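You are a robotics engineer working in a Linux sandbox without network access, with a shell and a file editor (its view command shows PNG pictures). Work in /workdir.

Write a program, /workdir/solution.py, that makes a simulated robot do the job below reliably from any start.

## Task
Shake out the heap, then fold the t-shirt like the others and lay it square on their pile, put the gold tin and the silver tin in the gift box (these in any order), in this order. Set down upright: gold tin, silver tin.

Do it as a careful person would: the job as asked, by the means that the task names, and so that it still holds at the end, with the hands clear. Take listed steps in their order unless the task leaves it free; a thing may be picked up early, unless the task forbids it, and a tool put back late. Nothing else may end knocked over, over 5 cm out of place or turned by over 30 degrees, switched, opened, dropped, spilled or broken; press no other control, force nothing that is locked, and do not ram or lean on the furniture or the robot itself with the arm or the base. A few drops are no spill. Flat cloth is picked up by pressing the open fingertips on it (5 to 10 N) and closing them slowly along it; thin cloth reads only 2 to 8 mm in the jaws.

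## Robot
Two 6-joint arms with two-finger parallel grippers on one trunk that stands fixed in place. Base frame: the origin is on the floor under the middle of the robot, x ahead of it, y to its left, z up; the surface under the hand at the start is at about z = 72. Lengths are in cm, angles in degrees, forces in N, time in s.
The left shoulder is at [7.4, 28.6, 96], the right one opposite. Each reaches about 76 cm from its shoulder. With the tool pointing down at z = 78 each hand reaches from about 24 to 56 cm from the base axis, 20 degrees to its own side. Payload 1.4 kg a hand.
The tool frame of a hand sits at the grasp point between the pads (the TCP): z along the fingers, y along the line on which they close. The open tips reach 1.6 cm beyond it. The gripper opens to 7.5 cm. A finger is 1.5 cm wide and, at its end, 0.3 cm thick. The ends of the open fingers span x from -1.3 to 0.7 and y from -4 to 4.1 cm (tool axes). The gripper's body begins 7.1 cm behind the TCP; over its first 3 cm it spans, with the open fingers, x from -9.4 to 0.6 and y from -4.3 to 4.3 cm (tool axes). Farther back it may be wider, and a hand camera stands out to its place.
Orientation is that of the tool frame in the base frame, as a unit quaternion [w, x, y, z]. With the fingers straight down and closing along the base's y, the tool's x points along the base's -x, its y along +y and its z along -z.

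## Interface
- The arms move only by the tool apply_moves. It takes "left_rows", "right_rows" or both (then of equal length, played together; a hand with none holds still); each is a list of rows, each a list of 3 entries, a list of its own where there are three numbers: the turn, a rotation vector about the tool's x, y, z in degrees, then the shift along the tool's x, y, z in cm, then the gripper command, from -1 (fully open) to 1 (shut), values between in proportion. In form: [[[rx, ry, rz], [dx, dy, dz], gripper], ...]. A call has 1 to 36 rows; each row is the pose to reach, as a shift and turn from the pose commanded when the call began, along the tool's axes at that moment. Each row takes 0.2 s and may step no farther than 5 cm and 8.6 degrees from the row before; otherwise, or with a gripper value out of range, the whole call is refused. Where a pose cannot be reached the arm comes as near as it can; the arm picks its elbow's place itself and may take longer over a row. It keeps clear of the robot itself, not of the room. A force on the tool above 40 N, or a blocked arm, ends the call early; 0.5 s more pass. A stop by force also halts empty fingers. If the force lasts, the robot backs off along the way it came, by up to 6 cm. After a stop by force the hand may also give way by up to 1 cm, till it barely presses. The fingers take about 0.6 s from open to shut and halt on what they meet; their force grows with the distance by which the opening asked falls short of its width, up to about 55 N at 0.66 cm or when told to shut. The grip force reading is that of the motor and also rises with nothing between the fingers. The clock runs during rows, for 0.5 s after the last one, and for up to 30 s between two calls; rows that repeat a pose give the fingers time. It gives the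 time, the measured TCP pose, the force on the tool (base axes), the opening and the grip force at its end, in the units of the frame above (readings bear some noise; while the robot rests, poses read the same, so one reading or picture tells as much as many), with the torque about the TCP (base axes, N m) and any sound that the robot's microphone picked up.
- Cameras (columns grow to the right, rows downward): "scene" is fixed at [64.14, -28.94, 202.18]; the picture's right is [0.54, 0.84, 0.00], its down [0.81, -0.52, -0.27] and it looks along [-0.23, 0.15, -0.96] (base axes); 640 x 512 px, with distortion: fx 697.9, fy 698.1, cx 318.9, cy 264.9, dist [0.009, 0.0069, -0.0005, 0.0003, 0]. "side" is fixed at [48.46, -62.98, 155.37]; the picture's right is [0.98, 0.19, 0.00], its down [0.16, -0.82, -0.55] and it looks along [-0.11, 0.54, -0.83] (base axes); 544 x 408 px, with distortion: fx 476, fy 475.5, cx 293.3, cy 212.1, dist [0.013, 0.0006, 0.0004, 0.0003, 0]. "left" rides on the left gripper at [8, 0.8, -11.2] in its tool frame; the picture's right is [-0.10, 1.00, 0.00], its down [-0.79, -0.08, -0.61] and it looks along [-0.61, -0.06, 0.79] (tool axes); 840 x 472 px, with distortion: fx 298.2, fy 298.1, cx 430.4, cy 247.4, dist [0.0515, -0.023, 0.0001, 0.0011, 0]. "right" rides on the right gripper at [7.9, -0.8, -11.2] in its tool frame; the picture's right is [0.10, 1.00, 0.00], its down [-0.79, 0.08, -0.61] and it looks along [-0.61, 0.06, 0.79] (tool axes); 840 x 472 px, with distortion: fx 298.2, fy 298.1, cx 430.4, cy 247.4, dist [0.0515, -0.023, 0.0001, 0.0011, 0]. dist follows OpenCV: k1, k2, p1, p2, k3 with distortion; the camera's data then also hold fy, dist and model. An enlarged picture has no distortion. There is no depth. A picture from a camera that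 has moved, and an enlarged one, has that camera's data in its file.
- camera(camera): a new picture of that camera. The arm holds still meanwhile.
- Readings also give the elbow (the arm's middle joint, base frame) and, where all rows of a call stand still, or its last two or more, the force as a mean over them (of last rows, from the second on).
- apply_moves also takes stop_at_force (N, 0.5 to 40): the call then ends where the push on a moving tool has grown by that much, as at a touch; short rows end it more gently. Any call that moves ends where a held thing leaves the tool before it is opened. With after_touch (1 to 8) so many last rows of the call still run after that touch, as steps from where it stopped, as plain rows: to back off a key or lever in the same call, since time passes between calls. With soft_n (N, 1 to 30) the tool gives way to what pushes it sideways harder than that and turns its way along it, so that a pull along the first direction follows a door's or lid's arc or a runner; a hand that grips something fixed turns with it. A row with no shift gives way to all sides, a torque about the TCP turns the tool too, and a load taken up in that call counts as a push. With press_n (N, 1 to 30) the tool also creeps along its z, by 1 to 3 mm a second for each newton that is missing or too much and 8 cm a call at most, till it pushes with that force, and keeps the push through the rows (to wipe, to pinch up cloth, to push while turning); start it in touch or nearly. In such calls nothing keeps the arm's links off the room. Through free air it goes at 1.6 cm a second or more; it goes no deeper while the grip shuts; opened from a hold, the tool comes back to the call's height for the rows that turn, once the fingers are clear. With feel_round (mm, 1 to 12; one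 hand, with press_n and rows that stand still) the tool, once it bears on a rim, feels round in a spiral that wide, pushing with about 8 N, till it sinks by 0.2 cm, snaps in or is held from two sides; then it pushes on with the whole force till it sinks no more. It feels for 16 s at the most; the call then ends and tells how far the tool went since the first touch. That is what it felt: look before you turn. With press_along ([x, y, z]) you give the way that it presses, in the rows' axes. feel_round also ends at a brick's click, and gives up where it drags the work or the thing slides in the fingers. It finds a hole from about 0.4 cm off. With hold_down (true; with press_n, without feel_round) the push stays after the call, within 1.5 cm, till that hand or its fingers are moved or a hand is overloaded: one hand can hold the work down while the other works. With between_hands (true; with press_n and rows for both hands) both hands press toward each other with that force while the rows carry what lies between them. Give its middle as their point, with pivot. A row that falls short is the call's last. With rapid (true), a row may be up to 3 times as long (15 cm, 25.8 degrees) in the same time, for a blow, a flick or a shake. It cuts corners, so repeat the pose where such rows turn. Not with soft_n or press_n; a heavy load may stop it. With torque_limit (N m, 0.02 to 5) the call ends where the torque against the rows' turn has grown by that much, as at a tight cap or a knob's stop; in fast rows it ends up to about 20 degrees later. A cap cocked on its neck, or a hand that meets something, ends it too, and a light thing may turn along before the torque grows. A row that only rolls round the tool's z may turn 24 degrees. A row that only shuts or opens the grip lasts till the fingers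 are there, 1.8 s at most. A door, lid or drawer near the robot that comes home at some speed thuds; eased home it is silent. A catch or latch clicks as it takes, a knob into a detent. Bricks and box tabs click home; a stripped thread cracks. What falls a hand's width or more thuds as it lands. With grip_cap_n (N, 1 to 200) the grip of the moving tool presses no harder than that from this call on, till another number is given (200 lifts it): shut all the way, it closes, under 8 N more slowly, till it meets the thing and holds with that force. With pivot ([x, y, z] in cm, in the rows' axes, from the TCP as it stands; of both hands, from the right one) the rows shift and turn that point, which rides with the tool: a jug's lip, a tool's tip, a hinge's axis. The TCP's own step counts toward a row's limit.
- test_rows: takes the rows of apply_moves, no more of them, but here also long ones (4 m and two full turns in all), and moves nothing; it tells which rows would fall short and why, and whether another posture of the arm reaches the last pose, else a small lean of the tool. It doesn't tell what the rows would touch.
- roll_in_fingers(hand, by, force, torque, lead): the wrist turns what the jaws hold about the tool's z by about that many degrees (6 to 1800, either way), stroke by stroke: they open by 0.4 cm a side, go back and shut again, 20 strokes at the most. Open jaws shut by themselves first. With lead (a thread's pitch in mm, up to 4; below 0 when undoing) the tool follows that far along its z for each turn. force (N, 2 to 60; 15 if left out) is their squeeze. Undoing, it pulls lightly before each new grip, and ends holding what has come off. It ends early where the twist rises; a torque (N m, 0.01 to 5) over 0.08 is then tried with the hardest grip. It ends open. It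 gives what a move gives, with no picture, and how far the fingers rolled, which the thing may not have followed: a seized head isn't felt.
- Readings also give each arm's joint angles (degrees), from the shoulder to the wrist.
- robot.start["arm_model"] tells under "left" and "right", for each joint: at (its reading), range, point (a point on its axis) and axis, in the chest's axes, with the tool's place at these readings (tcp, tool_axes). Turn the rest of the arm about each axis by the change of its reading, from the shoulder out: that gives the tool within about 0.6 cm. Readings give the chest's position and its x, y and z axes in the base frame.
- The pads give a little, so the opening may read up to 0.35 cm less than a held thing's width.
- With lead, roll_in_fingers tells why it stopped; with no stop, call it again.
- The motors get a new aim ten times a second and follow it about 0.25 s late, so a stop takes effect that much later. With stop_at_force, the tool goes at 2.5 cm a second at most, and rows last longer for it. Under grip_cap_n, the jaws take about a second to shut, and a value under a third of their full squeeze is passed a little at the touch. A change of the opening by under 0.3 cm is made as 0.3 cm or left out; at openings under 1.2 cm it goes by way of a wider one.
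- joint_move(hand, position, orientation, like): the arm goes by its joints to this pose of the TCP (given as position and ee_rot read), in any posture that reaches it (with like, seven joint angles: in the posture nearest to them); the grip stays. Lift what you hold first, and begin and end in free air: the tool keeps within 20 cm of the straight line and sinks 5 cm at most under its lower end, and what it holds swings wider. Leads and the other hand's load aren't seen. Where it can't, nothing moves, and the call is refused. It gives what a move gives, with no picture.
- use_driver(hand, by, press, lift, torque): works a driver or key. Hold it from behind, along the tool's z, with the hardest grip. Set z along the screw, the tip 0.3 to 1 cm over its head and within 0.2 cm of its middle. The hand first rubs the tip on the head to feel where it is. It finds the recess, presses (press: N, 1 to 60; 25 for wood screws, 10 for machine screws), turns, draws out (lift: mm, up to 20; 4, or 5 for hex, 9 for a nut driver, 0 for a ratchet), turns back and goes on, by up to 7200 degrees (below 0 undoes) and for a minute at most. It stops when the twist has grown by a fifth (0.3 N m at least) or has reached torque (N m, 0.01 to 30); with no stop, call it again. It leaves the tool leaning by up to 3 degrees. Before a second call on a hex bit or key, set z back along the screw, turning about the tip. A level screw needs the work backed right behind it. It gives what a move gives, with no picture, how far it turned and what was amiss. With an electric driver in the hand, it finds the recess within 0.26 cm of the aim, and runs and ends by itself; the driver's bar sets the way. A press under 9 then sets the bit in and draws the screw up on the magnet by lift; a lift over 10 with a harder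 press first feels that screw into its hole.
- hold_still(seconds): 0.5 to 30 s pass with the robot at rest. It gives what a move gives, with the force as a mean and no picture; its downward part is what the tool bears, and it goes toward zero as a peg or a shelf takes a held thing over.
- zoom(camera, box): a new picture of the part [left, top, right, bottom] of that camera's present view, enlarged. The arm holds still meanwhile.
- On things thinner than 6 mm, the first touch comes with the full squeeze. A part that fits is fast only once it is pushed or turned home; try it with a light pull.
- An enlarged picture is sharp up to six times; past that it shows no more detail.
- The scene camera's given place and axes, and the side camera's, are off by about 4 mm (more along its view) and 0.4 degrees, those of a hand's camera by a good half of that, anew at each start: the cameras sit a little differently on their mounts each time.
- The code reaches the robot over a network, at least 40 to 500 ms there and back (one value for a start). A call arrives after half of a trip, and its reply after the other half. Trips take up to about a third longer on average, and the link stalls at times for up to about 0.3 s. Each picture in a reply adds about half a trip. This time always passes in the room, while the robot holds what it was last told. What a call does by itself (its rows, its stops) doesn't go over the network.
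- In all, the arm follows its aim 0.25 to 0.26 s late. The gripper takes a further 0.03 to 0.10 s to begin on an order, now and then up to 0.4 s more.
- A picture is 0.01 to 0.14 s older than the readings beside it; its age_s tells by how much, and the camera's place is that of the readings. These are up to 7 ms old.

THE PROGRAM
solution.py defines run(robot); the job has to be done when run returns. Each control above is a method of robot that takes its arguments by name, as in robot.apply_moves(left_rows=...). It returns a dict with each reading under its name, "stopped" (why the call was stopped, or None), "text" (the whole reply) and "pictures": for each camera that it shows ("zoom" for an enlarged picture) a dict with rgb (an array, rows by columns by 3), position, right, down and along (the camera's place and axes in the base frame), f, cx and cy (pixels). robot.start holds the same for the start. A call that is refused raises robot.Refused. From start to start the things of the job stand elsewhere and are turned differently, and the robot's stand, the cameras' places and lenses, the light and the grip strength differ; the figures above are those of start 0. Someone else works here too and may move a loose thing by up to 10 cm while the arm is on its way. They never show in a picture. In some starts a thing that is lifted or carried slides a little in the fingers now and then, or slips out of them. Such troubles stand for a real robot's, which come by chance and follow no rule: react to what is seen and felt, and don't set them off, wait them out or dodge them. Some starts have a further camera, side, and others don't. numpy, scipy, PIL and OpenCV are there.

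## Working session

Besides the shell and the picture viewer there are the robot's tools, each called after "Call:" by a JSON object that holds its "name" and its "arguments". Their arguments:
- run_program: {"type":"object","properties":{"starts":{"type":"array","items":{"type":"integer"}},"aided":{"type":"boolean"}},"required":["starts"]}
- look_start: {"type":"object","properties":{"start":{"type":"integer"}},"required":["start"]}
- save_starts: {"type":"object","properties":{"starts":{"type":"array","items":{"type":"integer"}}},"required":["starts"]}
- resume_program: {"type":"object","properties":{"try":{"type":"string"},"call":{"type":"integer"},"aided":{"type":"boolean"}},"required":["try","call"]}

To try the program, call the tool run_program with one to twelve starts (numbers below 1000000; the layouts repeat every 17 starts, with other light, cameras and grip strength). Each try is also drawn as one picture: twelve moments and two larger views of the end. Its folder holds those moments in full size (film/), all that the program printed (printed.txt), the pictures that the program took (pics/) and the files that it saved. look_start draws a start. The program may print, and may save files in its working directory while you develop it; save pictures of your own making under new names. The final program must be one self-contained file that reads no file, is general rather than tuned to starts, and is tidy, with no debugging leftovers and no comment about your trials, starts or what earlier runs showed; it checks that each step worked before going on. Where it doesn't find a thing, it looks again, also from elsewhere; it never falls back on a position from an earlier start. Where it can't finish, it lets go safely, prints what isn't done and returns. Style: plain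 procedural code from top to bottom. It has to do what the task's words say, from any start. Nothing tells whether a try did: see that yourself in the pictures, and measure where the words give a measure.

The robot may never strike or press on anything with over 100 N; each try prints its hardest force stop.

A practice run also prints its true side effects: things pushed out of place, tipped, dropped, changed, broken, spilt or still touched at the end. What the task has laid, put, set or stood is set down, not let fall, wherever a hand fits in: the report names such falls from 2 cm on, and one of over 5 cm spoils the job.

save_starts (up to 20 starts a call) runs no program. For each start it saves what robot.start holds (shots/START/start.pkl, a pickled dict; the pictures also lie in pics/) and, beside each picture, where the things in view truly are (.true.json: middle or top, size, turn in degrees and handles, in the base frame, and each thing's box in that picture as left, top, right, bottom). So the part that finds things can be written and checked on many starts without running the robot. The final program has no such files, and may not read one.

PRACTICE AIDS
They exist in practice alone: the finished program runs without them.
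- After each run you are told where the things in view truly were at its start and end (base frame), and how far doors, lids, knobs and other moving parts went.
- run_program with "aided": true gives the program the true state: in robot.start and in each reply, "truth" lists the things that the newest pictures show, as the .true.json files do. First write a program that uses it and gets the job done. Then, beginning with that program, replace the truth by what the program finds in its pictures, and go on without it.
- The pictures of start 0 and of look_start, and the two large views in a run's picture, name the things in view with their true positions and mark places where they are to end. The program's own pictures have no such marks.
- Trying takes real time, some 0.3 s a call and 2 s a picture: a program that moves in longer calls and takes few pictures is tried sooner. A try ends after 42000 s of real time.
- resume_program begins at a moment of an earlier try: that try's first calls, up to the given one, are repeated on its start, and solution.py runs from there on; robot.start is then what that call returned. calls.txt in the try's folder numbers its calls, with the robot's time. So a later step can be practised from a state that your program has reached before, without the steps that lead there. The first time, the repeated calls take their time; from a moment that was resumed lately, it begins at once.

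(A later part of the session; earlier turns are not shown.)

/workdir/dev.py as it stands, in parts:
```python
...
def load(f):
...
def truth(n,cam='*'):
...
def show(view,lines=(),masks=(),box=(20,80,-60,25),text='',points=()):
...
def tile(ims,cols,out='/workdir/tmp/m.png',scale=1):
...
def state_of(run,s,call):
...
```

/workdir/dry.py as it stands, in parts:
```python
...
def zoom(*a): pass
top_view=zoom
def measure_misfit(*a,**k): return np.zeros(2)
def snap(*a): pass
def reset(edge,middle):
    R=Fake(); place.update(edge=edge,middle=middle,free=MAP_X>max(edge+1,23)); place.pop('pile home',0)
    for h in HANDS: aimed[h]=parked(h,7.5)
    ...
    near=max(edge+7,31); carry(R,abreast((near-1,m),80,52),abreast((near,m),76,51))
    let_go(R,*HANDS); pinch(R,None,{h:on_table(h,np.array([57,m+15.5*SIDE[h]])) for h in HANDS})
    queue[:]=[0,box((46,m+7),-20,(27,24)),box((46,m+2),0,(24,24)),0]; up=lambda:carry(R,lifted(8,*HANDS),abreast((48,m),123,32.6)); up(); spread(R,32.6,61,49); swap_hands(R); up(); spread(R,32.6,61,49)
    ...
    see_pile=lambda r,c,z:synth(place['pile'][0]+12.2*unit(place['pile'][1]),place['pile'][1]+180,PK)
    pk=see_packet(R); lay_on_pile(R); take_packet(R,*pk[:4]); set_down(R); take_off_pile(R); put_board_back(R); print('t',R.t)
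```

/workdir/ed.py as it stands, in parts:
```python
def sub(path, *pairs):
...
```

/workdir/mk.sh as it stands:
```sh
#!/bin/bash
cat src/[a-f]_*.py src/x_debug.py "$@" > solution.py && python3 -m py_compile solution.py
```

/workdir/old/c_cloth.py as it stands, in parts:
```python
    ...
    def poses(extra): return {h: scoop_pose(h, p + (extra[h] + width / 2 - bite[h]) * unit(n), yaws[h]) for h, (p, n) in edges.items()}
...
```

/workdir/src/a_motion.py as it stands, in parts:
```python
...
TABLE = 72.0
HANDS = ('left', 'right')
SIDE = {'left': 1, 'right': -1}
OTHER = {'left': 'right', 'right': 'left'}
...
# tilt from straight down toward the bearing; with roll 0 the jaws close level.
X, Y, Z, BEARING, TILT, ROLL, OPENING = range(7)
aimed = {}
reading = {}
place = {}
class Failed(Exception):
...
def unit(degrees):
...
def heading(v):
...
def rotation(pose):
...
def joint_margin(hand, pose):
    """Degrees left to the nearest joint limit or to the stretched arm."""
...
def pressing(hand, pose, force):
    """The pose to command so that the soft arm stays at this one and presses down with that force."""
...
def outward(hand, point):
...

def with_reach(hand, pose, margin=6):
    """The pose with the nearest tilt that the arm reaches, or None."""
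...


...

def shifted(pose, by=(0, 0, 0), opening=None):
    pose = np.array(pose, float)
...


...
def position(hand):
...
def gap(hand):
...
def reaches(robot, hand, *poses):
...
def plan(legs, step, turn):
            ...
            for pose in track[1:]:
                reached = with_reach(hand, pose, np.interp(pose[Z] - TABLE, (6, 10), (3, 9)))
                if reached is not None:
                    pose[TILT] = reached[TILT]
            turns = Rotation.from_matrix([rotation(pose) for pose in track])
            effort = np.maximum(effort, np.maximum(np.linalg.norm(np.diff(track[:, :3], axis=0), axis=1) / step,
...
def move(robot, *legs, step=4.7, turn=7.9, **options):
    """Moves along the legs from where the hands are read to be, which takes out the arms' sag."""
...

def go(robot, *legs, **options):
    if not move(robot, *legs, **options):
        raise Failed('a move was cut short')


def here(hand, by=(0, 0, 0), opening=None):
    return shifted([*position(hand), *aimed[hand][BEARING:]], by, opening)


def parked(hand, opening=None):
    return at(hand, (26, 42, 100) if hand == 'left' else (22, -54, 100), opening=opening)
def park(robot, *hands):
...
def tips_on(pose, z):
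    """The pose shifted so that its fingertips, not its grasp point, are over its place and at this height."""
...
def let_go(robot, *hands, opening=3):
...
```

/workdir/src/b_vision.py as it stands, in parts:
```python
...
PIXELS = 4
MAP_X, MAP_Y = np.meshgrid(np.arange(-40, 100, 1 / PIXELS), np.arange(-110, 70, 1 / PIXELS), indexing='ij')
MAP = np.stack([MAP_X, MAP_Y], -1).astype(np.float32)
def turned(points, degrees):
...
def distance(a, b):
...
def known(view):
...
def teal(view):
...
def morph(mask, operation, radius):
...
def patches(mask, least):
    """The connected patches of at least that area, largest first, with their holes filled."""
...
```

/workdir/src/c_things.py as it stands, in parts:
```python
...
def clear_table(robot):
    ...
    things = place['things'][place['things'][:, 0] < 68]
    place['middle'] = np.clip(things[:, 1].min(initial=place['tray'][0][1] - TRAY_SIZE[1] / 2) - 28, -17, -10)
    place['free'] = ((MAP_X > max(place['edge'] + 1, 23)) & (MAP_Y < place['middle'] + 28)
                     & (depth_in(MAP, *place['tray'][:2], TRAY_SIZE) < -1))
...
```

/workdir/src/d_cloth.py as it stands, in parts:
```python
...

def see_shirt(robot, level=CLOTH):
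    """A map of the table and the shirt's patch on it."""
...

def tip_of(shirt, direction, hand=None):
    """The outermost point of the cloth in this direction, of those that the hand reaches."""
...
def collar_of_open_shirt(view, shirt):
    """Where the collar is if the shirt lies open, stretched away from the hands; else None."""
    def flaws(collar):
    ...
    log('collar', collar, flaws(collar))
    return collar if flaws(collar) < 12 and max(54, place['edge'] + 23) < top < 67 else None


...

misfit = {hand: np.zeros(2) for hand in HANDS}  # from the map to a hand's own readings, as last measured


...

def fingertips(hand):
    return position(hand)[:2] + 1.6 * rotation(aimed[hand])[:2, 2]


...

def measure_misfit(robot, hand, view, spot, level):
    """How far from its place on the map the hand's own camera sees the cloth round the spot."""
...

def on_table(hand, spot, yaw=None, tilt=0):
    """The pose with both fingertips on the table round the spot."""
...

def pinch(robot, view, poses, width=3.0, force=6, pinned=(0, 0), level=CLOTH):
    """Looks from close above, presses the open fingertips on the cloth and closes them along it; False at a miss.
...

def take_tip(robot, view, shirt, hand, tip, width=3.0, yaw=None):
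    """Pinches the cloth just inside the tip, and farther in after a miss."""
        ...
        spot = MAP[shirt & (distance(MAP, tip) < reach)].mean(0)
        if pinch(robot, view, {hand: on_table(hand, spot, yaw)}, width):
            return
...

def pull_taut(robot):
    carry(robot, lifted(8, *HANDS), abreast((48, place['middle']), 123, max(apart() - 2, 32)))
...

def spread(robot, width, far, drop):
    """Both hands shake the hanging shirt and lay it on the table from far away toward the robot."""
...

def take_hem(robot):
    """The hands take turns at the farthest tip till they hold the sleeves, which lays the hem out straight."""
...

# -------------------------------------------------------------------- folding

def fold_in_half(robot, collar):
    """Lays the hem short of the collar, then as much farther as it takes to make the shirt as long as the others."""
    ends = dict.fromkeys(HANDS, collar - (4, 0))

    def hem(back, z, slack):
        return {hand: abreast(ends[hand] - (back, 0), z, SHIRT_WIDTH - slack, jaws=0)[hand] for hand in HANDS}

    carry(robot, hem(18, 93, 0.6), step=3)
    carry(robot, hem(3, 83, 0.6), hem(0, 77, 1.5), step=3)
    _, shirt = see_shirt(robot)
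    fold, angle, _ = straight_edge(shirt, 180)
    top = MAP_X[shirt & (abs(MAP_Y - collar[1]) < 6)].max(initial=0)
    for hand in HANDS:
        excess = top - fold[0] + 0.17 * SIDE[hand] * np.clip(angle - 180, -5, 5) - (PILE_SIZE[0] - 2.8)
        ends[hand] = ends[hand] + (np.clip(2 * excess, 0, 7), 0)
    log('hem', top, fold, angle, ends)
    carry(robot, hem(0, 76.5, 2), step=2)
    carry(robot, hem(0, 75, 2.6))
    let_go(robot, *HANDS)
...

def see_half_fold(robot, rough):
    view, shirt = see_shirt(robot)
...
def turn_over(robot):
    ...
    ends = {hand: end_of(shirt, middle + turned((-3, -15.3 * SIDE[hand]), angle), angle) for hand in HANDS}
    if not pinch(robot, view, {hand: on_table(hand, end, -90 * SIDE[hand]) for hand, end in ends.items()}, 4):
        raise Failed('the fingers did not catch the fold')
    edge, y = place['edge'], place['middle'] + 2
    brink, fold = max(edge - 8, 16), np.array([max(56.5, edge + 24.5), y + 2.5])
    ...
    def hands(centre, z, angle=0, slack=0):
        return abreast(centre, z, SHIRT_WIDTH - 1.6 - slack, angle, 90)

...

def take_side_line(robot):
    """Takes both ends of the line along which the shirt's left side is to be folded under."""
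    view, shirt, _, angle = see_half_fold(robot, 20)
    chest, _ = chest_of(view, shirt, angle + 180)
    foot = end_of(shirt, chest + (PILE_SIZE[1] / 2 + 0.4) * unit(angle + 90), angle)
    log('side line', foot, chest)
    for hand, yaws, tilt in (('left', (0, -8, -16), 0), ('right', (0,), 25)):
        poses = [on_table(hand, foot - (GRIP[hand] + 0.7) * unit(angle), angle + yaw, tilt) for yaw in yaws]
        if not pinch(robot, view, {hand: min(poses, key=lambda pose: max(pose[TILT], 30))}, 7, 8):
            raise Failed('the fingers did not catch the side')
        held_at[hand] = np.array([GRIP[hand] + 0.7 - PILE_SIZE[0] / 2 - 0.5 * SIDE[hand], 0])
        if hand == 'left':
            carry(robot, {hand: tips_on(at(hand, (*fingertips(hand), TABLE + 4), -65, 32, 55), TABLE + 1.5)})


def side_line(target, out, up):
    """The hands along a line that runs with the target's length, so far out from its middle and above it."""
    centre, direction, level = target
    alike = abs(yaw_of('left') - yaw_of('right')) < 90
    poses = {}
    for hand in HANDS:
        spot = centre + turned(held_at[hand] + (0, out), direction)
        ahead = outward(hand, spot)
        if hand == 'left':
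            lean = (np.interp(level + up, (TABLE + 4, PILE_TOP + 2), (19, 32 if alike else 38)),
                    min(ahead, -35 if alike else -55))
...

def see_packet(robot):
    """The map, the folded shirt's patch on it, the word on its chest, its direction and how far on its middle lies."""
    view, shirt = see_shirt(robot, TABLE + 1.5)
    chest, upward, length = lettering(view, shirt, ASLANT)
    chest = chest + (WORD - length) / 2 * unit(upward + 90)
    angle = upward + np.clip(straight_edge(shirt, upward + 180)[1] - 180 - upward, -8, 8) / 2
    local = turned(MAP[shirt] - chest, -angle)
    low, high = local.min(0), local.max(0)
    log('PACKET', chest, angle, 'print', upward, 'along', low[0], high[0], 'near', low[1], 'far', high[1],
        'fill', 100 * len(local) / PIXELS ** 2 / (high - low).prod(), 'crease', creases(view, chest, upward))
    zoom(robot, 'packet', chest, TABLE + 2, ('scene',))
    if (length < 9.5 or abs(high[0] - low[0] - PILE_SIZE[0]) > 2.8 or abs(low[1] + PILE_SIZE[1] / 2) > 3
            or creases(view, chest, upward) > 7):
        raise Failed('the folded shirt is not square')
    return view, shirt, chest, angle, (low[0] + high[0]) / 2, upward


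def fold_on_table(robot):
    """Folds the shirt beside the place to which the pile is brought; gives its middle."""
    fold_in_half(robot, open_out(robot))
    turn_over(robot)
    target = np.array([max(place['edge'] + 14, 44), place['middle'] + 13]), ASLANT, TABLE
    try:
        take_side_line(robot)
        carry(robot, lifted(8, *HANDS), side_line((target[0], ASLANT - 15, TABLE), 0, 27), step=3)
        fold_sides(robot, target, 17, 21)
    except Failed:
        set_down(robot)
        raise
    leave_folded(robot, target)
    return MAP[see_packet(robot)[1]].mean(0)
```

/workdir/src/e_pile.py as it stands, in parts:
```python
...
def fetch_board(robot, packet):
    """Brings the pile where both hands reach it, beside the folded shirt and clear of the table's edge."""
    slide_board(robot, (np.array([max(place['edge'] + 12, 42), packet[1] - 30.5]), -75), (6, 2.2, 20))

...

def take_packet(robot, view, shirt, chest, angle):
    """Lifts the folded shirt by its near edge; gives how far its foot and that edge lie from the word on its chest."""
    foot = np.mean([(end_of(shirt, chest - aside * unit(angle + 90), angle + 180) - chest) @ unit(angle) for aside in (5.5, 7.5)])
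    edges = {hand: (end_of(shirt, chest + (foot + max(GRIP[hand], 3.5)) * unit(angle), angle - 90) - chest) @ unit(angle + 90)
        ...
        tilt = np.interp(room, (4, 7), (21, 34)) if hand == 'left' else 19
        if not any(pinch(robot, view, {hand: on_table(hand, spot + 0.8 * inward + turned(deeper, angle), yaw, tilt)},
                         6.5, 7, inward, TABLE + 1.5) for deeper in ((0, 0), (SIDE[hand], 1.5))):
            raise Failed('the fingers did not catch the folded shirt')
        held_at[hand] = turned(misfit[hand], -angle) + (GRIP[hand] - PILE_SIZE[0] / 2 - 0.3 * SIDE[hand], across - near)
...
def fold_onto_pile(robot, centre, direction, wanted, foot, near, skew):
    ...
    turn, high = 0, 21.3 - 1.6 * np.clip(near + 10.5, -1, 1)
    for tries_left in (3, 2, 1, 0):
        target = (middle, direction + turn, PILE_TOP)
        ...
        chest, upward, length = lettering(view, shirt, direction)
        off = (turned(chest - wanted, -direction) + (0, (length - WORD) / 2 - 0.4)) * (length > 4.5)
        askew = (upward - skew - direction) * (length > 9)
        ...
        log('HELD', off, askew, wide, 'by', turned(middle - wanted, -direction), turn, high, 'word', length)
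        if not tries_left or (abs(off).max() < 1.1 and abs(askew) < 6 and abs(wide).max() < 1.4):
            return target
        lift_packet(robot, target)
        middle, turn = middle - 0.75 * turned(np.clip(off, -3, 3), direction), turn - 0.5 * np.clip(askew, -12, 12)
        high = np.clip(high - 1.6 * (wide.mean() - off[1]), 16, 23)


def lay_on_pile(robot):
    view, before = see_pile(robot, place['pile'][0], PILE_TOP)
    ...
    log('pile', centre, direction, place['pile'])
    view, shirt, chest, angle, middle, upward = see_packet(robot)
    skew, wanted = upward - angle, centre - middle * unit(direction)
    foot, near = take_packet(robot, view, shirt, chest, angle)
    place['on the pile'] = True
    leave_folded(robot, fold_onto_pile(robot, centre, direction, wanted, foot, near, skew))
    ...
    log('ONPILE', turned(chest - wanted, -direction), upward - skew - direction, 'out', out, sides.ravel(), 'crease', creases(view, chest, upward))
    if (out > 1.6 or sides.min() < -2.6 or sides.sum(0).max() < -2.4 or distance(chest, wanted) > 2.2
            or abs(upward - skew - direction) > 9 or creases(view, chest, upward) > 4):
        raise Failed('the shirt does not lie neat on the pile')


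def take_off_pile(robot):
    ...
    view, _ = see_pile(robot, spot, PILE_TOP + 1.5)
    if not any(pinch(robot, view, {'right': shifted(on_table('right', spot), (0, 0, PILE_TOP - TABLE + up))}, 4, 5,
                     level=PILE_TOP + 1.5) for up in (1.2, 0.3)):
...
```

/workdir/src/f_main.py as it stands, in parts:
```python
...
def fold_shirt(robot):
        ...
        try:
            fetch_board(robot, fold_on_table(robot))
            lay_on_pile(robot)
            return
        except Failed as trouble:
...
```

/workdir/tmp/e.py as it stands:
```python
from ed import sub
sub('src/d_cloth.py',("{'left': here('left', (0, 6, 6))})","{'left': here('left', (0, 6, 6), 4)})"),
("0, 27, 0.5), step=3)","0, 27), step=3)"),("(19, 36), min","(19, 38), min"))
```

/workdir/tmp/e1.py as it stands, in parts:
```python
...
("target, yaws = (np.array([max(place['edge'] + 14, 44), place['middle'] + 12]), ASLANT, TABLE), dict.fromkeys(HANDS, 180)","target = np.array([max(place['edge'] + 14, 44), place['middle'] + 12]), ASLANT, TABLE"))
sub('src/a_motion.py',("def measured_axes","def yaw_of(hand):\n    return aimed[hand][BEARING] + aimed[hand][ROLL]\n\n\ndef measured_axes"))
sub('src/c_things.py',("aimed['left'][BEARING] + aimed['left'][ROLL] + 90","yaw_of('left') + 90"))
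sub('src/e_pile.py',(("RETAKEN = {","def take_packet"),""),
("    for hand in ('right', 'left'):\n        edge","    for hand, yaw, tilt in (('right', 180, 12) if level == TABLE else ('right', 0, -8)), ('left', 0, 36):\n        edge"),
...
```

```bash
cd /workdir && python3 - <<'E'
from ed import sub
sub('src/a_motion.py',
(("def with_reach(","def shifted("),'''def with_reach(hand, pose, margin):
    """The pose with the nearest tilt that leaves the joints this margin, or else a smaller one."""
    trial = [float(v) for v in pose]
    for least in (margin, 0.6 * margin, 0.25 * margin):
        for change in range(0, 111, 2):
            for tilt in (pose[TILT] + change, pose[TILT] - change):
                trial[TILT] = tilt
                if min(-10, pose[TILT]) <= tilt <= 110 and joint_margin(hand, trial) > least:
                    return np.array(trial)
    return pose


def at(hand, point, bearing=None, tilt=0, roll=0, opening=None):
    """A pose within reach; close to the trunk the fingers lean back so that the wrist clears it."""
    if tilt == 0 and abs(point[1]) < 40:
        tilt = np.interp(point[0], (25, 31), (-12, 0))
    return with_reach(hand, np.array([*point, outward(hand, point) if bearing is None else bearing, tilt, roll,
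                                      np.nan if opening is None else opening], float), 13)


'''),
('''                reached = with_reach(hand, pose, np.interp(pose[Z] - TABLE, (6, 10), (3, 9)))
                if reached is not None:
                    pose[TILT] = reached[TILT]
''','''                pose[:] = with_reach(hand, pose, np.interp(pose[Z] - TABLE, (6, 10), (3, 9)))
'''),
("X, Y, Z, BEARING, TILT, ROLL, OPENING = range(7)","Z, BEARING, TILT, ROLL, OPENING = range(2, 7)"),
(("def go(","def here("),'''def go(robot, *legs, **options):
    """A move that has to arrive; one that fell a little short is finished from where it ended."""
    if not move(robot, *legs, **options):
        goal = {hand: leg[hand] for leg in legs for hand in HANDS if hand in leg}
        close = all(np.linalg.norm(position(hand) - pose[:3]) < 14 for hand, pose in goal.items())
        if reading['stopped'] or not (close and move(robot, goal, **options)):
            raise Failed('a move was cut short')


'''))

sub('src/d_cloth.py',
(("def see_shirt(","def tip_of("),'''def displacement(view, close, spot, span):
    """How far from its place on the map a hand's close view shows the cloth within about this span of the spot."""
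    near, reach = np.round(spot * PIXELS) / PIXELS, 3.5 + span / 3.5
    seen, mapped = sample(close, near + grid(3 * span)), sample(view, near + grid(3 * span + reach))
    weight = np.exp(-distance(grid(3 * span), (0, 0)) / span) * known(seen)
    cost = sum(cv2.matchTemplate(np.float32(known(mapped) & (teal(mapped) == cloth)),
                                 np.float32(weight * (teal(seen) != cloth)), cv2.TM_CCORR) for cloth in (True, False))
    return -grid(reach).reshape(-1, 2)[np.argmin(cost + 0.5 * distance(grid(reach), (0, 0)) ** 2)]


def see_shirt(robot, level=CLOTH):
    """A map of the table and the shirt's patch on it; free hands look at what the fixed cameras don't show."""
    zone = (MAP_X > place['edge'] - 1) & (depth_in(MAP, *place['pile'][:2], BOARD_SIZE) < -1)
    view = overview(robot, level, (abs(MAP_X - 52) < 14) & (abs(MAP_Y - place['middle']) < 22))
    for hand in ('right', 'left', None):
        found = patches(morph(cloth_colour(view) | badge(view), cv2.MORPH_CLOSE, 0.5) & zone, 60)
        unseen = MAP[morph(found[0], cv2.MORPH_DILATE, 0.25) & ~known(view)] if found else None
        if not hand or found and (len(unseen) < 8 * PIXELS or any(map(holds, HANDS))):
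            break
        if not holds(hand):
            spot = unseen.mean(0) if found else (48, 25 * SIDE[hand] - 15)
            more = top_view(look_at(robot, hand, spot, 34), level)
            if found:
                more = sample(more, MAP + displacement(view, more, spot, 10.5))
            view = np.where(np.isnan(view), more, view)
            park(robot, hand)
    if not found:
        raise Failed('the shirt was not found')
    dump('shirt', view, found[:1])
    return view, found[0]


'''),
('''    """Where the collar is if the shirt lies open, stretched away from the hands; else None."""''',
 '''    """Where the collar is if the shirt lies open, stretched away from the hands, and the area that is amiss."""'''),
('''    return collar if flaws(collar) < 12 and max(54, place['edge'] + 23) < top < 67 else None
''','''    return collar, flaws(collar) if max(54, place['edge'] + 23) < top < 67 else math.inf


def collar_near(view, guess, downward):
    """The middle of the collar, from the dark seam that runs round its front."""
    shade = np.where(teal(view), np.log(view[..., 1] + 0.05), np.nan).astype(np.float32)
    spots = guess + grid(5)

    def seam(angle):
        inner, middle, outer = (sample(shade, spots + turned(unit(angle) * (radius - 0.7, radius), downward))
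                                for radius in (4.6, 5.2, 5.8))
        return cv2.dilate(np.clip(np.nan_to_num(np.minimum(inner, outer) - middle), 0, 0.1), np.ones((3, 3)))

    score = np.mean([seam(angle) for angle in range(-80, 81, 8)], 0) * np.exp(-distance(spots, guess) ** 2 / 150)
    return spots[score == score.max()][0]
'''),
(("def measure_misfit(","def on_table("),''),
("""def fingertips(hand):
    return position(hand)[:2] + 1.6 * rotation(aimed[hand])[:2, 2]
""","""def fingertips(pose):
    return pose[:2] + 1.6 * rotation(pose)[:2, 2]
"""),
(("def pinch(","def take_tip("),'''def sight(robot, view, poses, level=CLOTH):
    """Looks from close above the poses; gives them with the errors of the hands' readings taken out.

    Those errors are mostly turns of the wrist, which move the fingertips less than the camera's view.
    """
    go(robot, *({hand: shifted(pose, (0, 0, up), 7.5) for hand, pose in poses.items()} for up in (10, 5)))
    for hand, pose in poses.items():
        close = top_view(snap(robot, hand), level)
        if not teal(close).any():
            raise Failed('the shirt is not where it was seen')
        off = displacement(view, close, fingertips(pose), 3.5)
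        sighted[hand] = close, fingertips(pose) + off
        misfit[hand] = turned(turned(off, -pose[BEARING]) * (0.75 - 0.007 * pose[TILT], 0.75), pose[BEARING])
        log('misfit', hand, fingertips(pose), off, misfit[hand])
    return {hand: shifted(pose, (*misfit[hand], 0)) for hand, pose in poses.items()}


def pinch(robot, poses, width, force=6, pinned=(0, 0), least=0):
    """Presses the open fingertips on the cloth and closes them along it; False if they catch too little or too much.

    The finger that lies in the pinned direction stays where it is while the other one closes.
    """
    def jaws(opening, press, up=0):
        by = (*np.multiply(pinned, (width - opening) / 2), up)
        return {hand: pressing(hand, shifted(pose, by, opening), press) for hand, pose in poses.items()}

    move(robot, {**jaws(width, 0, 3.2), 'rows': 2})
    move(robot, jaws(width, 0), jaws(width, force - 1), {**jaws(width, force - 0.5), 'rows': 2},
         {**jaws(0, force + 1), 'rows': round(3 + width)}, {**jaws(0, force - 1), 'rows': 3}, jaws(0, 0, 2.5), step=1.3)
    missed = [hand for hand in poses if not (holds(hand) and least < gap(hand) < 1.3 + width / 4)]
    if missed:
        let_go(robot, *missed)
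    return not missed


'''),
("misfit = {hand: np.zeros(2) for hand in HANDS}  # from the map to a hand's own readings, as last measured\n",
 "sighted = {}  # each hand's last close view and the place in it that the hand was aimed at\nmisfit = {}  # from the map to each hand's own readings, as last measured\n"),
("if pinch(robot, view, {hand: on_table(hand, spot, yaw)}, width):","if pinch(robot, sight(robot, view, {hand: on_table(hand, spot, yaw)}), width):"),
(("def pull_taut(","def spread("),'''def held_high(width):
    return abreast((46.5, place['middle']), 123, width)


def pull_taut(robot):
    carry(robot, lifted(8, *HANDS), held_high(max(apart() - 2, 32)))
    while reading['right_ft_force'][1] - reading['left_ft_force'][1] < 7 and apart() < 53:
        carry(robot, held_high(apart() + 4.5))
    log('spread', apart(), reading['right_ft_force'][1] - reading['left_ft_force'][1])
    return apart() - 1


'''),
(("def take_hem(","# -------------------------------------------------------------------- folding"),'''def hand_for_tip(robot, shirt, width, last):
    """The hand that takes the farthest tip: the nearer one, or in turns; of cloth that lies square, the one across."""
    tip = tip_of(shirt, 0)
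    nearer = min(HANDS, key=lambda hand: distance(tip, position(hand)))
    breadth = (shirt & (MAP_X == tip[0] - 12)).sum() / PIXELS
    square = breadth > width * (0.62 + 0.018 * abs(tip[1] - place['middle']))
    hand = OTHER[nearer] if square else OTHER[last] if last else nearer
    return hand if reaches(robot, hand, on_table(hand, tip - (4, SIDE[hand]))) else OTHER[hand]


def take_hem(robot):
    """The hands take the farthest tip till they hold the sleeves, which lays the hem out straight."""
    hand = None
    for _ in range(6):
        width = pull_taut(robot)
        if width < SHIRT_WIDTH + (2.5 if hand else 0):
            return
        view, shirt = spread(robot, width, np.clip(place['edge'] + 35, 61, 67), 41)
        corners = hem_corners(view, shirt)
        lower(robot, width)
        if corners:
            take_instead(robot, view, shirt, corners)
            return
        hand = hand_for_tip(robot, shirt, width, hand)
        take_instead(robot, view, shirt, {hand: tip_of(shirt, 0, hand)})
    raise Failed('the hem was not found')


def open_out(robot):
    """Ends with the shirt on its chest and the hem's corners in the hands; gives the collar's place."""
    take_far_corners(robot)
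    take_hem(robot)
    again = False
    for _ in range(6):
        carry(robot, lifted(8, *HANDS), held_high(SHIRT_WIDTH - 2))
        view, shirt = spread(robot, SHIRT_WIDTH - 2, np.clip(place['edge'] + 28, 58, 61), 49)
        collar, flaws = collar_of_open_shirt(view, shirt)
        face_up = chest_is_up(view, shirt)
        if flaws < 12 and not face_up:
            return collar
        again = flaws < 30 and not face_up and not again
        if again:
            continue
        corners = flaws > 30 and hem_corners(view, shirt)
        sleeves = shirt & (MAP_X > tip_of(shirt, 0)[0] - 15)
        lower(robot, SHIRT_WIDTH)
        take_instead(robot, view, shirt, corners or {hand: tip_of(sleeves, 65 * SIDE[hand], hand) for hand in HANDS})
        if not corners:
            if face_up and flaws < 60:
                swap_hands(robot)
            take_hem(robot)
    raise Failed('the shirt did not open out')


'''),
(("def fold_in_half(","def see_half_fold("),'''def fold_in_half(robot, collar):
    """Lays the hem short of the collar, then as much farther as it takes to make the shirt as long as the others."""
    def hem(short, z, slack):
        return abreast(collar - (short, 0), z, SHIRT_WIDTH - slack, jaws=0)

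    carry(robot, hem(22, 93, 0.6), step=3)
    carry(robot, hem(7, 83, 0.6), hem(4, 77, 1.5), step=3)
    _, shirt = see_shirt(robot)
    length = MAP_X[shirt & (abs(MAP_Y - collar[1]) < 6)].max(initial=0) - straight_edge(shirt, 180)[0][0]
    farther = np.clip(2 * (length - PILE_SIZE[0] + 3.1), 0, 7.5)
    log('hem', length, farther)
    carry(robot, hem(4 - farther, 76.5, 2), step=2)
    carry(robot, hem(4 - farther, 75, 2.6))
    let_go(robot, *HANDS)
    park(robot, *HANDS)


'''),
('''    if not pinch(robot, view, {hand: on_table(hand, end, -90 * SIDE[hand]) for hand, end in ends.items()}, 4):
        raise Failed('the fingers did not catch the fold')
''','''    if not pinch(robot, sight(robot, view, {hand: on_table(hand, ends[hand], -90 * SIDE[hand]) for hand in HANDS}), 4):
        raise Failed('the fingers did not catch the fold')
    width = np.clip(apart() + 3.7, 31.5, 34.5)
'''),
("abreast(centre, z, SHIRT_WIDTH - 1.6 - slack, angle, 90)","abreast(centre, z, width - slack, angle, 90)"),
(("def take_side_line(","def side_line("),'''def take_side_line(robot):
    """Takes both ends of the line along which the shirt's left side is to be folded under."""
    view, shirt, _, angle = see_half_fold(robot, 20)
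    chest, _ = chest_of(view, shirt, angle + 180)
    foot = end_of(shirt, chest + (PILE_SIZE[1] / 2 + 0.1) * unit(angle + 90), angle)
    spots = {hand: foot - (GRIP[hand] + 0.7) * unit(angle) for hand in HANDS}
    log('side line', foot, chest)
    pose = min((on_table('left', spots['left'], angle - turn) for turn in (0, 8, 16)), key=lambda pose: max(pose[TILT], 30))
    pose = sight(robot, view, {'left': pose})['left']
    if any(pinch(robot, {'left': shifted(pose, (*-deeper * unit(angle), 0))}, 7, 8, least=least)
           for deeper, least in ((0, 0.45), (1.2, 0.15))):
        carry(robot, {'left': tips_on(at('left', (*fingertips(here('left')), TABLE + 4), -65, 32, 55), TABLE + 1.5)})
        pose = sight(robot, view, {'right': on_table('right', spots['right'], angle, 25)})['right']
        close, spot = sighted['right']
        to_collar = collar_near(close, spot + turned((-3, -11.5), angle), angle) - spot
        log('to collar', turned(to_collar, -angle))
        pose[:2] += np.clip(math.hypot(*to_collar) - 11, -1, 3.5) * unit(heading(to_collar))
        pinch(robot, {'right': pose}, 7, 8, least=0.15)
    if not all(map(holds, HANDS)):
        raise Failed('the fingers did not catch the side')
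    for hand in HANDS:
        held_at[hand] = np.array([GRIP[hand] + 0.7 - PILE_SIZE[0] / 2 - 0.5 * SIDE[hand], 0])


'''))
s=open('src/d_cloth.py').read()
s=s[:s.index('def see_packet(')]+'''def see_packet(robot):
    """The map, the folded shirt's patch on it, and the place and direction of the word on its chest."""
    view, shirt = see_shirt(robot, TABLE + 1.5)
    chest, upward, length = lettering(view, shirt, ASLANT)
    chest = chest + (WORD - length) / 2 * unit(upward + 90)
    if length < 9.5 or creases(view, chest, upward) > 7:
        raise Failed('the folded shirt is not smooth')
    return view, shirt, chest, upward


def measure_packet(robot):
    """The folded shirt's middle, how far that lies beyond the word, and how far the word is turned against its edges."""
    view, shirt, chest, upward = see_packet(robot)
    skew = np.clip(upward + 180 - straight_edge(shirt, upward + 180)[1], -8, 8) / 2
    local = turned(MAP[shirt] - chest, skew - upward)
    low, high = local.min(0), local.max(0)
    log('PACKET', chest, upward - skew, 'print', upward, 'along', low[0], high[0], 'near', low[1], 'far', high[1],
        'fill', 100 * len(local) / PIXELS ** 2 / (high - low).prod(), 'crease', creases(view, chest, upward))
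    if abs(high[0] - low[0] - PILE_SIZE[0]) > 2.6 or abs(low[1] + PILE_SIZE[1] / 2) > 2.2:
        raise Failed('the folded shirt is not square')
    return MAP[shirt].mean(0), (low[0] + high[0]) / 2, skew


def fold_on_table(robot):
    """Folds the shirt between the other things and the place to which the pile is brought."""
    fold_in_half(robot, open_out(robot))
    turn_over(robot)
    target = np.array([max(place['edge'] + 14, 44), np.clip(place['limit'] - 18.5, -5.5, 2)]), ASLANT, TABLE
    try:
        take_side_line(robot)
        carry(robot, lifted(8, *HANDS), side_line((target[0], ASLANT - 15, TABLE), 0, 27), step=3)
        fold_sides(robot, target, 17, 21)
    except Failed:
        set_down(robot)
        raise
    leave_folded(robot, target)
'''
open('src/d_cloth.py','w').write(s)
sub('src/c_things.py',
("""    place['middle'] = np.clip(things[:, 1].min(initial=place['tray'][0][1] - TRAY_SIZE[1] / 2) - 28, -17, -10)
""","""    place['limit'] = things[:, 1].min(initial=place['tray'][0][1] - TRAY_SIZE[1] / 2)
    place['middle'] = np.clip(place['limit'] - 28, -17, -10)
"""))
sub('src/e_pile.py',
("packet[1] - 30.5]), -75), (6, 2.2, 20))","packet[1] - 31.3]), -75), (6, 2.2, 20))"),
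(("        if not any(pinch(robot, view, {hand: on_table(hand, spot + 0.8","            raise Failed('the fingers did not catch the folded"),
'''        poses = [on_table(hand, spot + 0.8 * inward + turned(deeper, angle), yaw, tilt) for deeper in ((0, 0), (SIDE[hand], 1.5))]
        if not any(pinch(robot, sight(robot, view, {hand: pose}, TABLE + 1.5), 6.5, 7, inward) for pose in poses):
'''),
("for tries_left in (3, 2, 1, 0):","for leeway in (1, 1, 1.1, 1.25, 1.5, math.inf):"),
("(0, (length - WORD) / 2 - 0.4))","(-0.3, (length - WORD) / 2 - 0.3))"),
("if not tries_left or (abs(off).max() < 1.1 and abs(askew) < 6 and abs(wide).max() < 1.4):","if max(abs(off).max() / 1.1, abs(askew) / 6, abs(wide).max() / 1.4) < leeway:"),
("""        middle, turn = middle - 0.75 * turned(np.clip(off, -3, 3), direction), turn - 0.5 * np.clip(askew, -12, 12)
        high = np.clip(high - 1.6 * (wide.mean() - off[1]), 16, 23)
""","""        middle = middle - turned(np.clip(off, -3, 3) * (0.4, 0.55), direction)
        turn -= 0.3 * np.clip(askew, -12, 12)
        high = np.clip(high - wide.mean() + off[1], 16, 23)
"""),
("def lay_on_pile(robot):","def lay_on_pile(robot, beyond, skew):"),
("""    view, shirt, chest, angle, middle, upward = see_packet(robot)
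    skew, wanted = upward - angle, centre - middle * unit(direction)
    foot, near = take_packet(robot, view, shirt, chest, angle)
""","""    wanted = centre - beyond * unit(direction)
    foot, near = take_packet(robot, skew)
"""),
('''def take_packet(robot, view, shirt, chest, angle):
    """Lifts the folded shirt by its near edge; gives how far its foot and that edge lie from the word on its chest."""
''','''def take_packet(robot, skew):
    """Lifts the folded shirt by its near edge; gives how far its foot and that edge lie from the word on its chest."""
    view, shirt, chest, upward = see_packet(robot)
    angle = upward - skew
'''),
("out > 1.6 or","out > 1.9 or"),
(("    if not any(pinch(robot, view, {'right': shifted(on_table","        raise Failed('the shirt does not lie neat on the pile')\n    set_down"),
'''    pose = shifted(on_table('right', spot), (0, 0, PILE_TOP - TABLE))
    pose = sight(robot, view, {'right': shifted(pose, (0, 0, 1.2))}, PILE_TOP + 1.5)['right']
    if not any(pinch(robot, {'right': shifted(pose, (0, 0, -deeper))}, 4, 5) for deeper in (0, 0.9)):
'''))
sub('src/f_main.py',
("""            fetch_board(robot, fold_on_table(robot))
            lay_on_pile(robot)
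""","""            fold_on_table(robot)
            middle, beyond, skew = measure_packet(robot)
            fetch_board(robot, middle)
            lay_on_pile(robot, beyond, skew)
"""))
s=open('dry.py').read()
s=s.replace("top_view=zoom\ndef measure_misfit(*a,**k): return np.zeros(2)","top_view=lambda *a:np.array([[(.15,.45,.45)]])\ndef displacement(*a,**k): return np.zeros(2)\ncollar_near=lambda v,g,a:g")
s=s.replace("pinch(R,None,{h:on_table(h,np.array([57,m+15.5*SIDE[h]])) for h in HANDS})","pinch(R,sight(R,None,{h:on_table(h,np.array([57,m+15.5*SIDE[h]])) for h in HANDS}),3)")
s=s.replace("middle=middle,free","middle=middle,limit=middle+28,free").replace("pk=see_packet(R); lay_on_pile(R); take_packet(R,*pk[:4]);","queue*=2; lay_on_pile(R,*measure_packet(R)[1:]); take_packet(R,0);")
open('dry.py','w').write(s)
E
python3 dry.py 2>&1 | grep -E 'CLEAR|REACH|Error|line|^t |---' | cut -c1-200; ./mk.sh; python3 undef.py
```

```text
--- 33.7 -17
fold_on_table:556 CLEAR 2.4 [ 52.   1.  93. -48.  32.  77.   0.] [ 41. -11.  93.  36.  26.   6.   0.]
t 196.4
--- 18.7 -10
t 195.0
--- 28.5 -13
t 195.2
[('side line', array([53.39399276,  1.71021169]), array([ 49.09598164, -11.38557391])), ('misfit', 'left', array([51.23140898,  0.92712076]), array([0., 0.]), array([0., 0.])), ('misfit', 'right', arr
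--- pile 33.7 -17
--- pile 18.7 -10
--- pile 28.5 -17
--- pile 23 -10
unused {'resume'}
```

```bash
cd /workdir && cat > tmp/uns.py <<'E'
__name__='x'; exec(open('/workdir/tmp/hl.py').read())
for d in sorted(glob.glob('runs/05[48]_start*')):
    run,s=d[5:].split('_start'); o=[]
    for f in sorted(glob.glob(d+'/d_*_shirt.pkl')):
        n=int(f.split('d_')[-1][:3]); v,sh,t=state_of(run,s,n)
        if any(map(holds,HANDS)): continue
        u=MAP[morph(sh,cv2.MORPH_DILATE,.25)&~known(v)]
        if len(u)>8: o.append('%d:%.0f@%.0f,%.0f'%(n,len(u)/4,*u.mean(0)))
    print(run,s,' '.join(o))
E
python3 tmp/uns.py; cat tmp/cov.py; python3 dry.py 2>&1 | tail -3 | cut -c1-300
```

```text
054 51 27:7@60,-47
054 52 25:12@47,-45
054 53 
054 55 
054 56 
054 58 28:12@53,-49
054 62 26:19@59,-70 29:23@60,-70 49:27@61,-69 69:26@61,-69 89:25@62,-69 109:23@62,-70 129:23@62,-70 149:22@62,-70 172:16@73,-75
054 63 
058 54 26:8@58,-33 111:12@62,-0 159:35@59,-13 162:35@59,-13 231:35@59,-10 280:34@59,-12 283:34@59,-12
058 57 
058 59 
058 60 
058 61 
058 64 
058 65 
058 66 
058 69 119:7@63,2 152:2@56,11 157:2@56,11
058 72 
058 79 
058 80 22:10@46,-49
exec(open('/workdir/dev.py').read())
fs={int(f.split('/')[-3].split('start')[-1]):f for f in glob.glob('/workdir/shots/*/pics/000_scene.json')+glob.glob('/workdir/runs/*/pics/000_scene.json')}
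for n,f in sorted(fs.items()):
    p=json.load(open(f)); W,H=Image.open(f[:-5]+'.png').size
    def cov(P):
        u=project(p,np.c_[P,np.full(len(P),72.5)]); return (u[:,0]>0)&(u[:,0]<W)&(u[:,1]>0)&(u[:,1]<H)
    xs=np.arange(40,100.); ys=np.arange(-12,-100,-1.); yl=np.arange(-12,60.)
    far=[xs[np.argmin(np.append(cov(np.c_[xs,np.full(len(xs),y)])[:-1],0))] for y in(-35,-12,10)]
    rt=[ys[np.argmin(np.append(cov(np.c_[np.full(len(ys),x),ys])[:-1],0))] for x in (32,55)]
    lf=yl[np.argmin(np.append(cov(np.c_[np.full(len(yl),45),yl])[:-1],0))]
    sf=f.replace('scene','side'); sp=np.round(json.load(open(sf))['position']) if os.path.exists(sf) else None
    if min(far)<66 or max(rt)>-48 or lf<18 or sp is None: print(n,'far',np.int32(far),'right',np.int32(rt),'left',lf,'side',sp)
print(len(fs))
S=np.array([json.load(open(f.replace('scene','side')))['position'] for f in fs.values()]); print(S.min(0),S.max(0),np.sort(S[:,1]).round())
  [ 46 -82] 0  [ 45. -75.] -13  [ 44. -68.] -26  [ 43. -61.] -37  [ 42. -53.] -49  [ 41. -46.] -59  [ 42. -39.] -71  [ 42. -37.] -73  [ 42. -37.] -73  [ 42. -45.] -62  [ 42. -52.] -52  [ 43. -60.] -41  [ 44. -67.] -29  [ 44. -74.] -17  [ 46. -80.] -5t 294.5999999999999
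--- pile 23 -10
  [ 46 -60] -21  [ 45. -53.] -33  [ 43. -47.] -44  [ 43. -40.] -56  [ 42. -32.] -66  [ 42. -30.] -71  [ 42. -30.] -71  [ 43. -38.] -60  [ 42. -44.] -47  [ 42. -52.] -35  [ 45. -58.] -25t 242.00000000000006
```

```bash
cd /workdir && sed -i 's/len(unseen) < 8 \* PIXELS/len(unseen) < 13 * PIXELS/' src/d_cloth.py && python3 - <<'E'
exec(open('/workdir/dev.py').read())
ims=[]
for n in (16,33):
    p=load(f'shots/{n}/pics/000_scene.png'); q=load(f'shots/{n}/pics/000_side.png')
    v=top_view(p,72); w=top_view(q,72); v=np.where(np.isnan(v),w,v)
    circ=[np.array([(6,y)+r*unit(a) for a in range(0,360,10)]) for y in (30,-30) for r in (20,62)]
    ims.append(show(v,circ,box=(-35,95,-105,65),text=str(n)))
    print({k:(x['centre'][:2],x.get('yaw')) for k,x in truth(n).items()})
tile(ims,2,scale=1.2)
E
```

```text
{'teal promo t-shirt': ([12.5, -56.5], None), 'gold tin': ([27.4, -18.3], -137.0), 'silver tin': ([21.9, -23.3], -137.0), 'gift box': ([33.8, -30.7], -137.0), 'gift tray': ([29.7, -26.3], -137.0), 'barcode reader clear key': ([46.2, 1.6], None), 'barcode reader power key': ([48.9, 2.3], None), 'barcode reader': ([48.1, 0.0], -75.0)}
{'teal promo t-shirt': ([12.5, -56.5], None), 'gold tin': ([27.4, -18.3], -137.0), 'silver tin': ([21.9, -23.3], -137.0), 'gift box': ([33.8, -30.7], -137.0), 'gift tray': ([29.7, -26.3], -137.0), 'barcode reader clear key': ([46.2, 1.6], None), 'barcode reader power key': ([48.9, 2.3], None), 'barcode reader': ([48.1, 0.0], -75.0)}
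```

View /workdir/tmp/m.png

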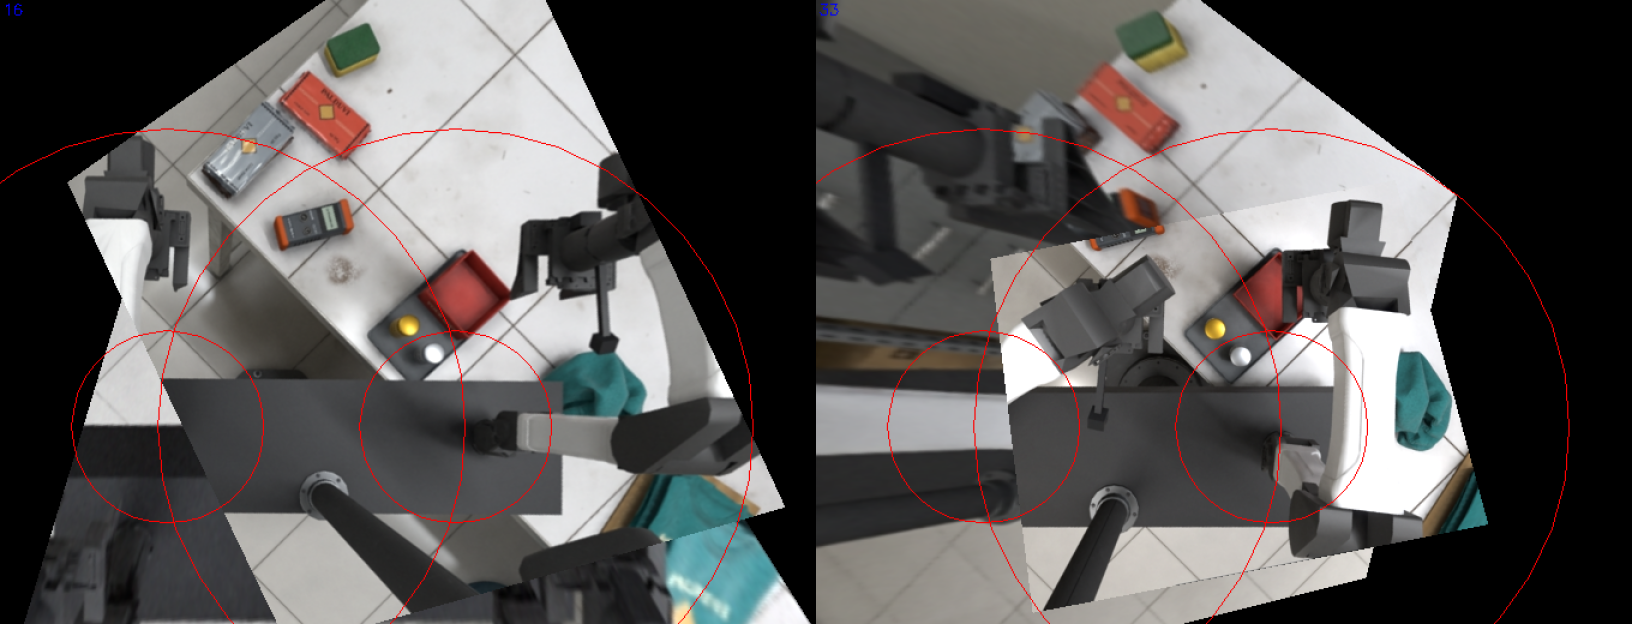

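```bash
cd /workdir && ./mk.sh && python3 undef.py && cp -r src old/src_059
```

```text
unused {'resume'}
```

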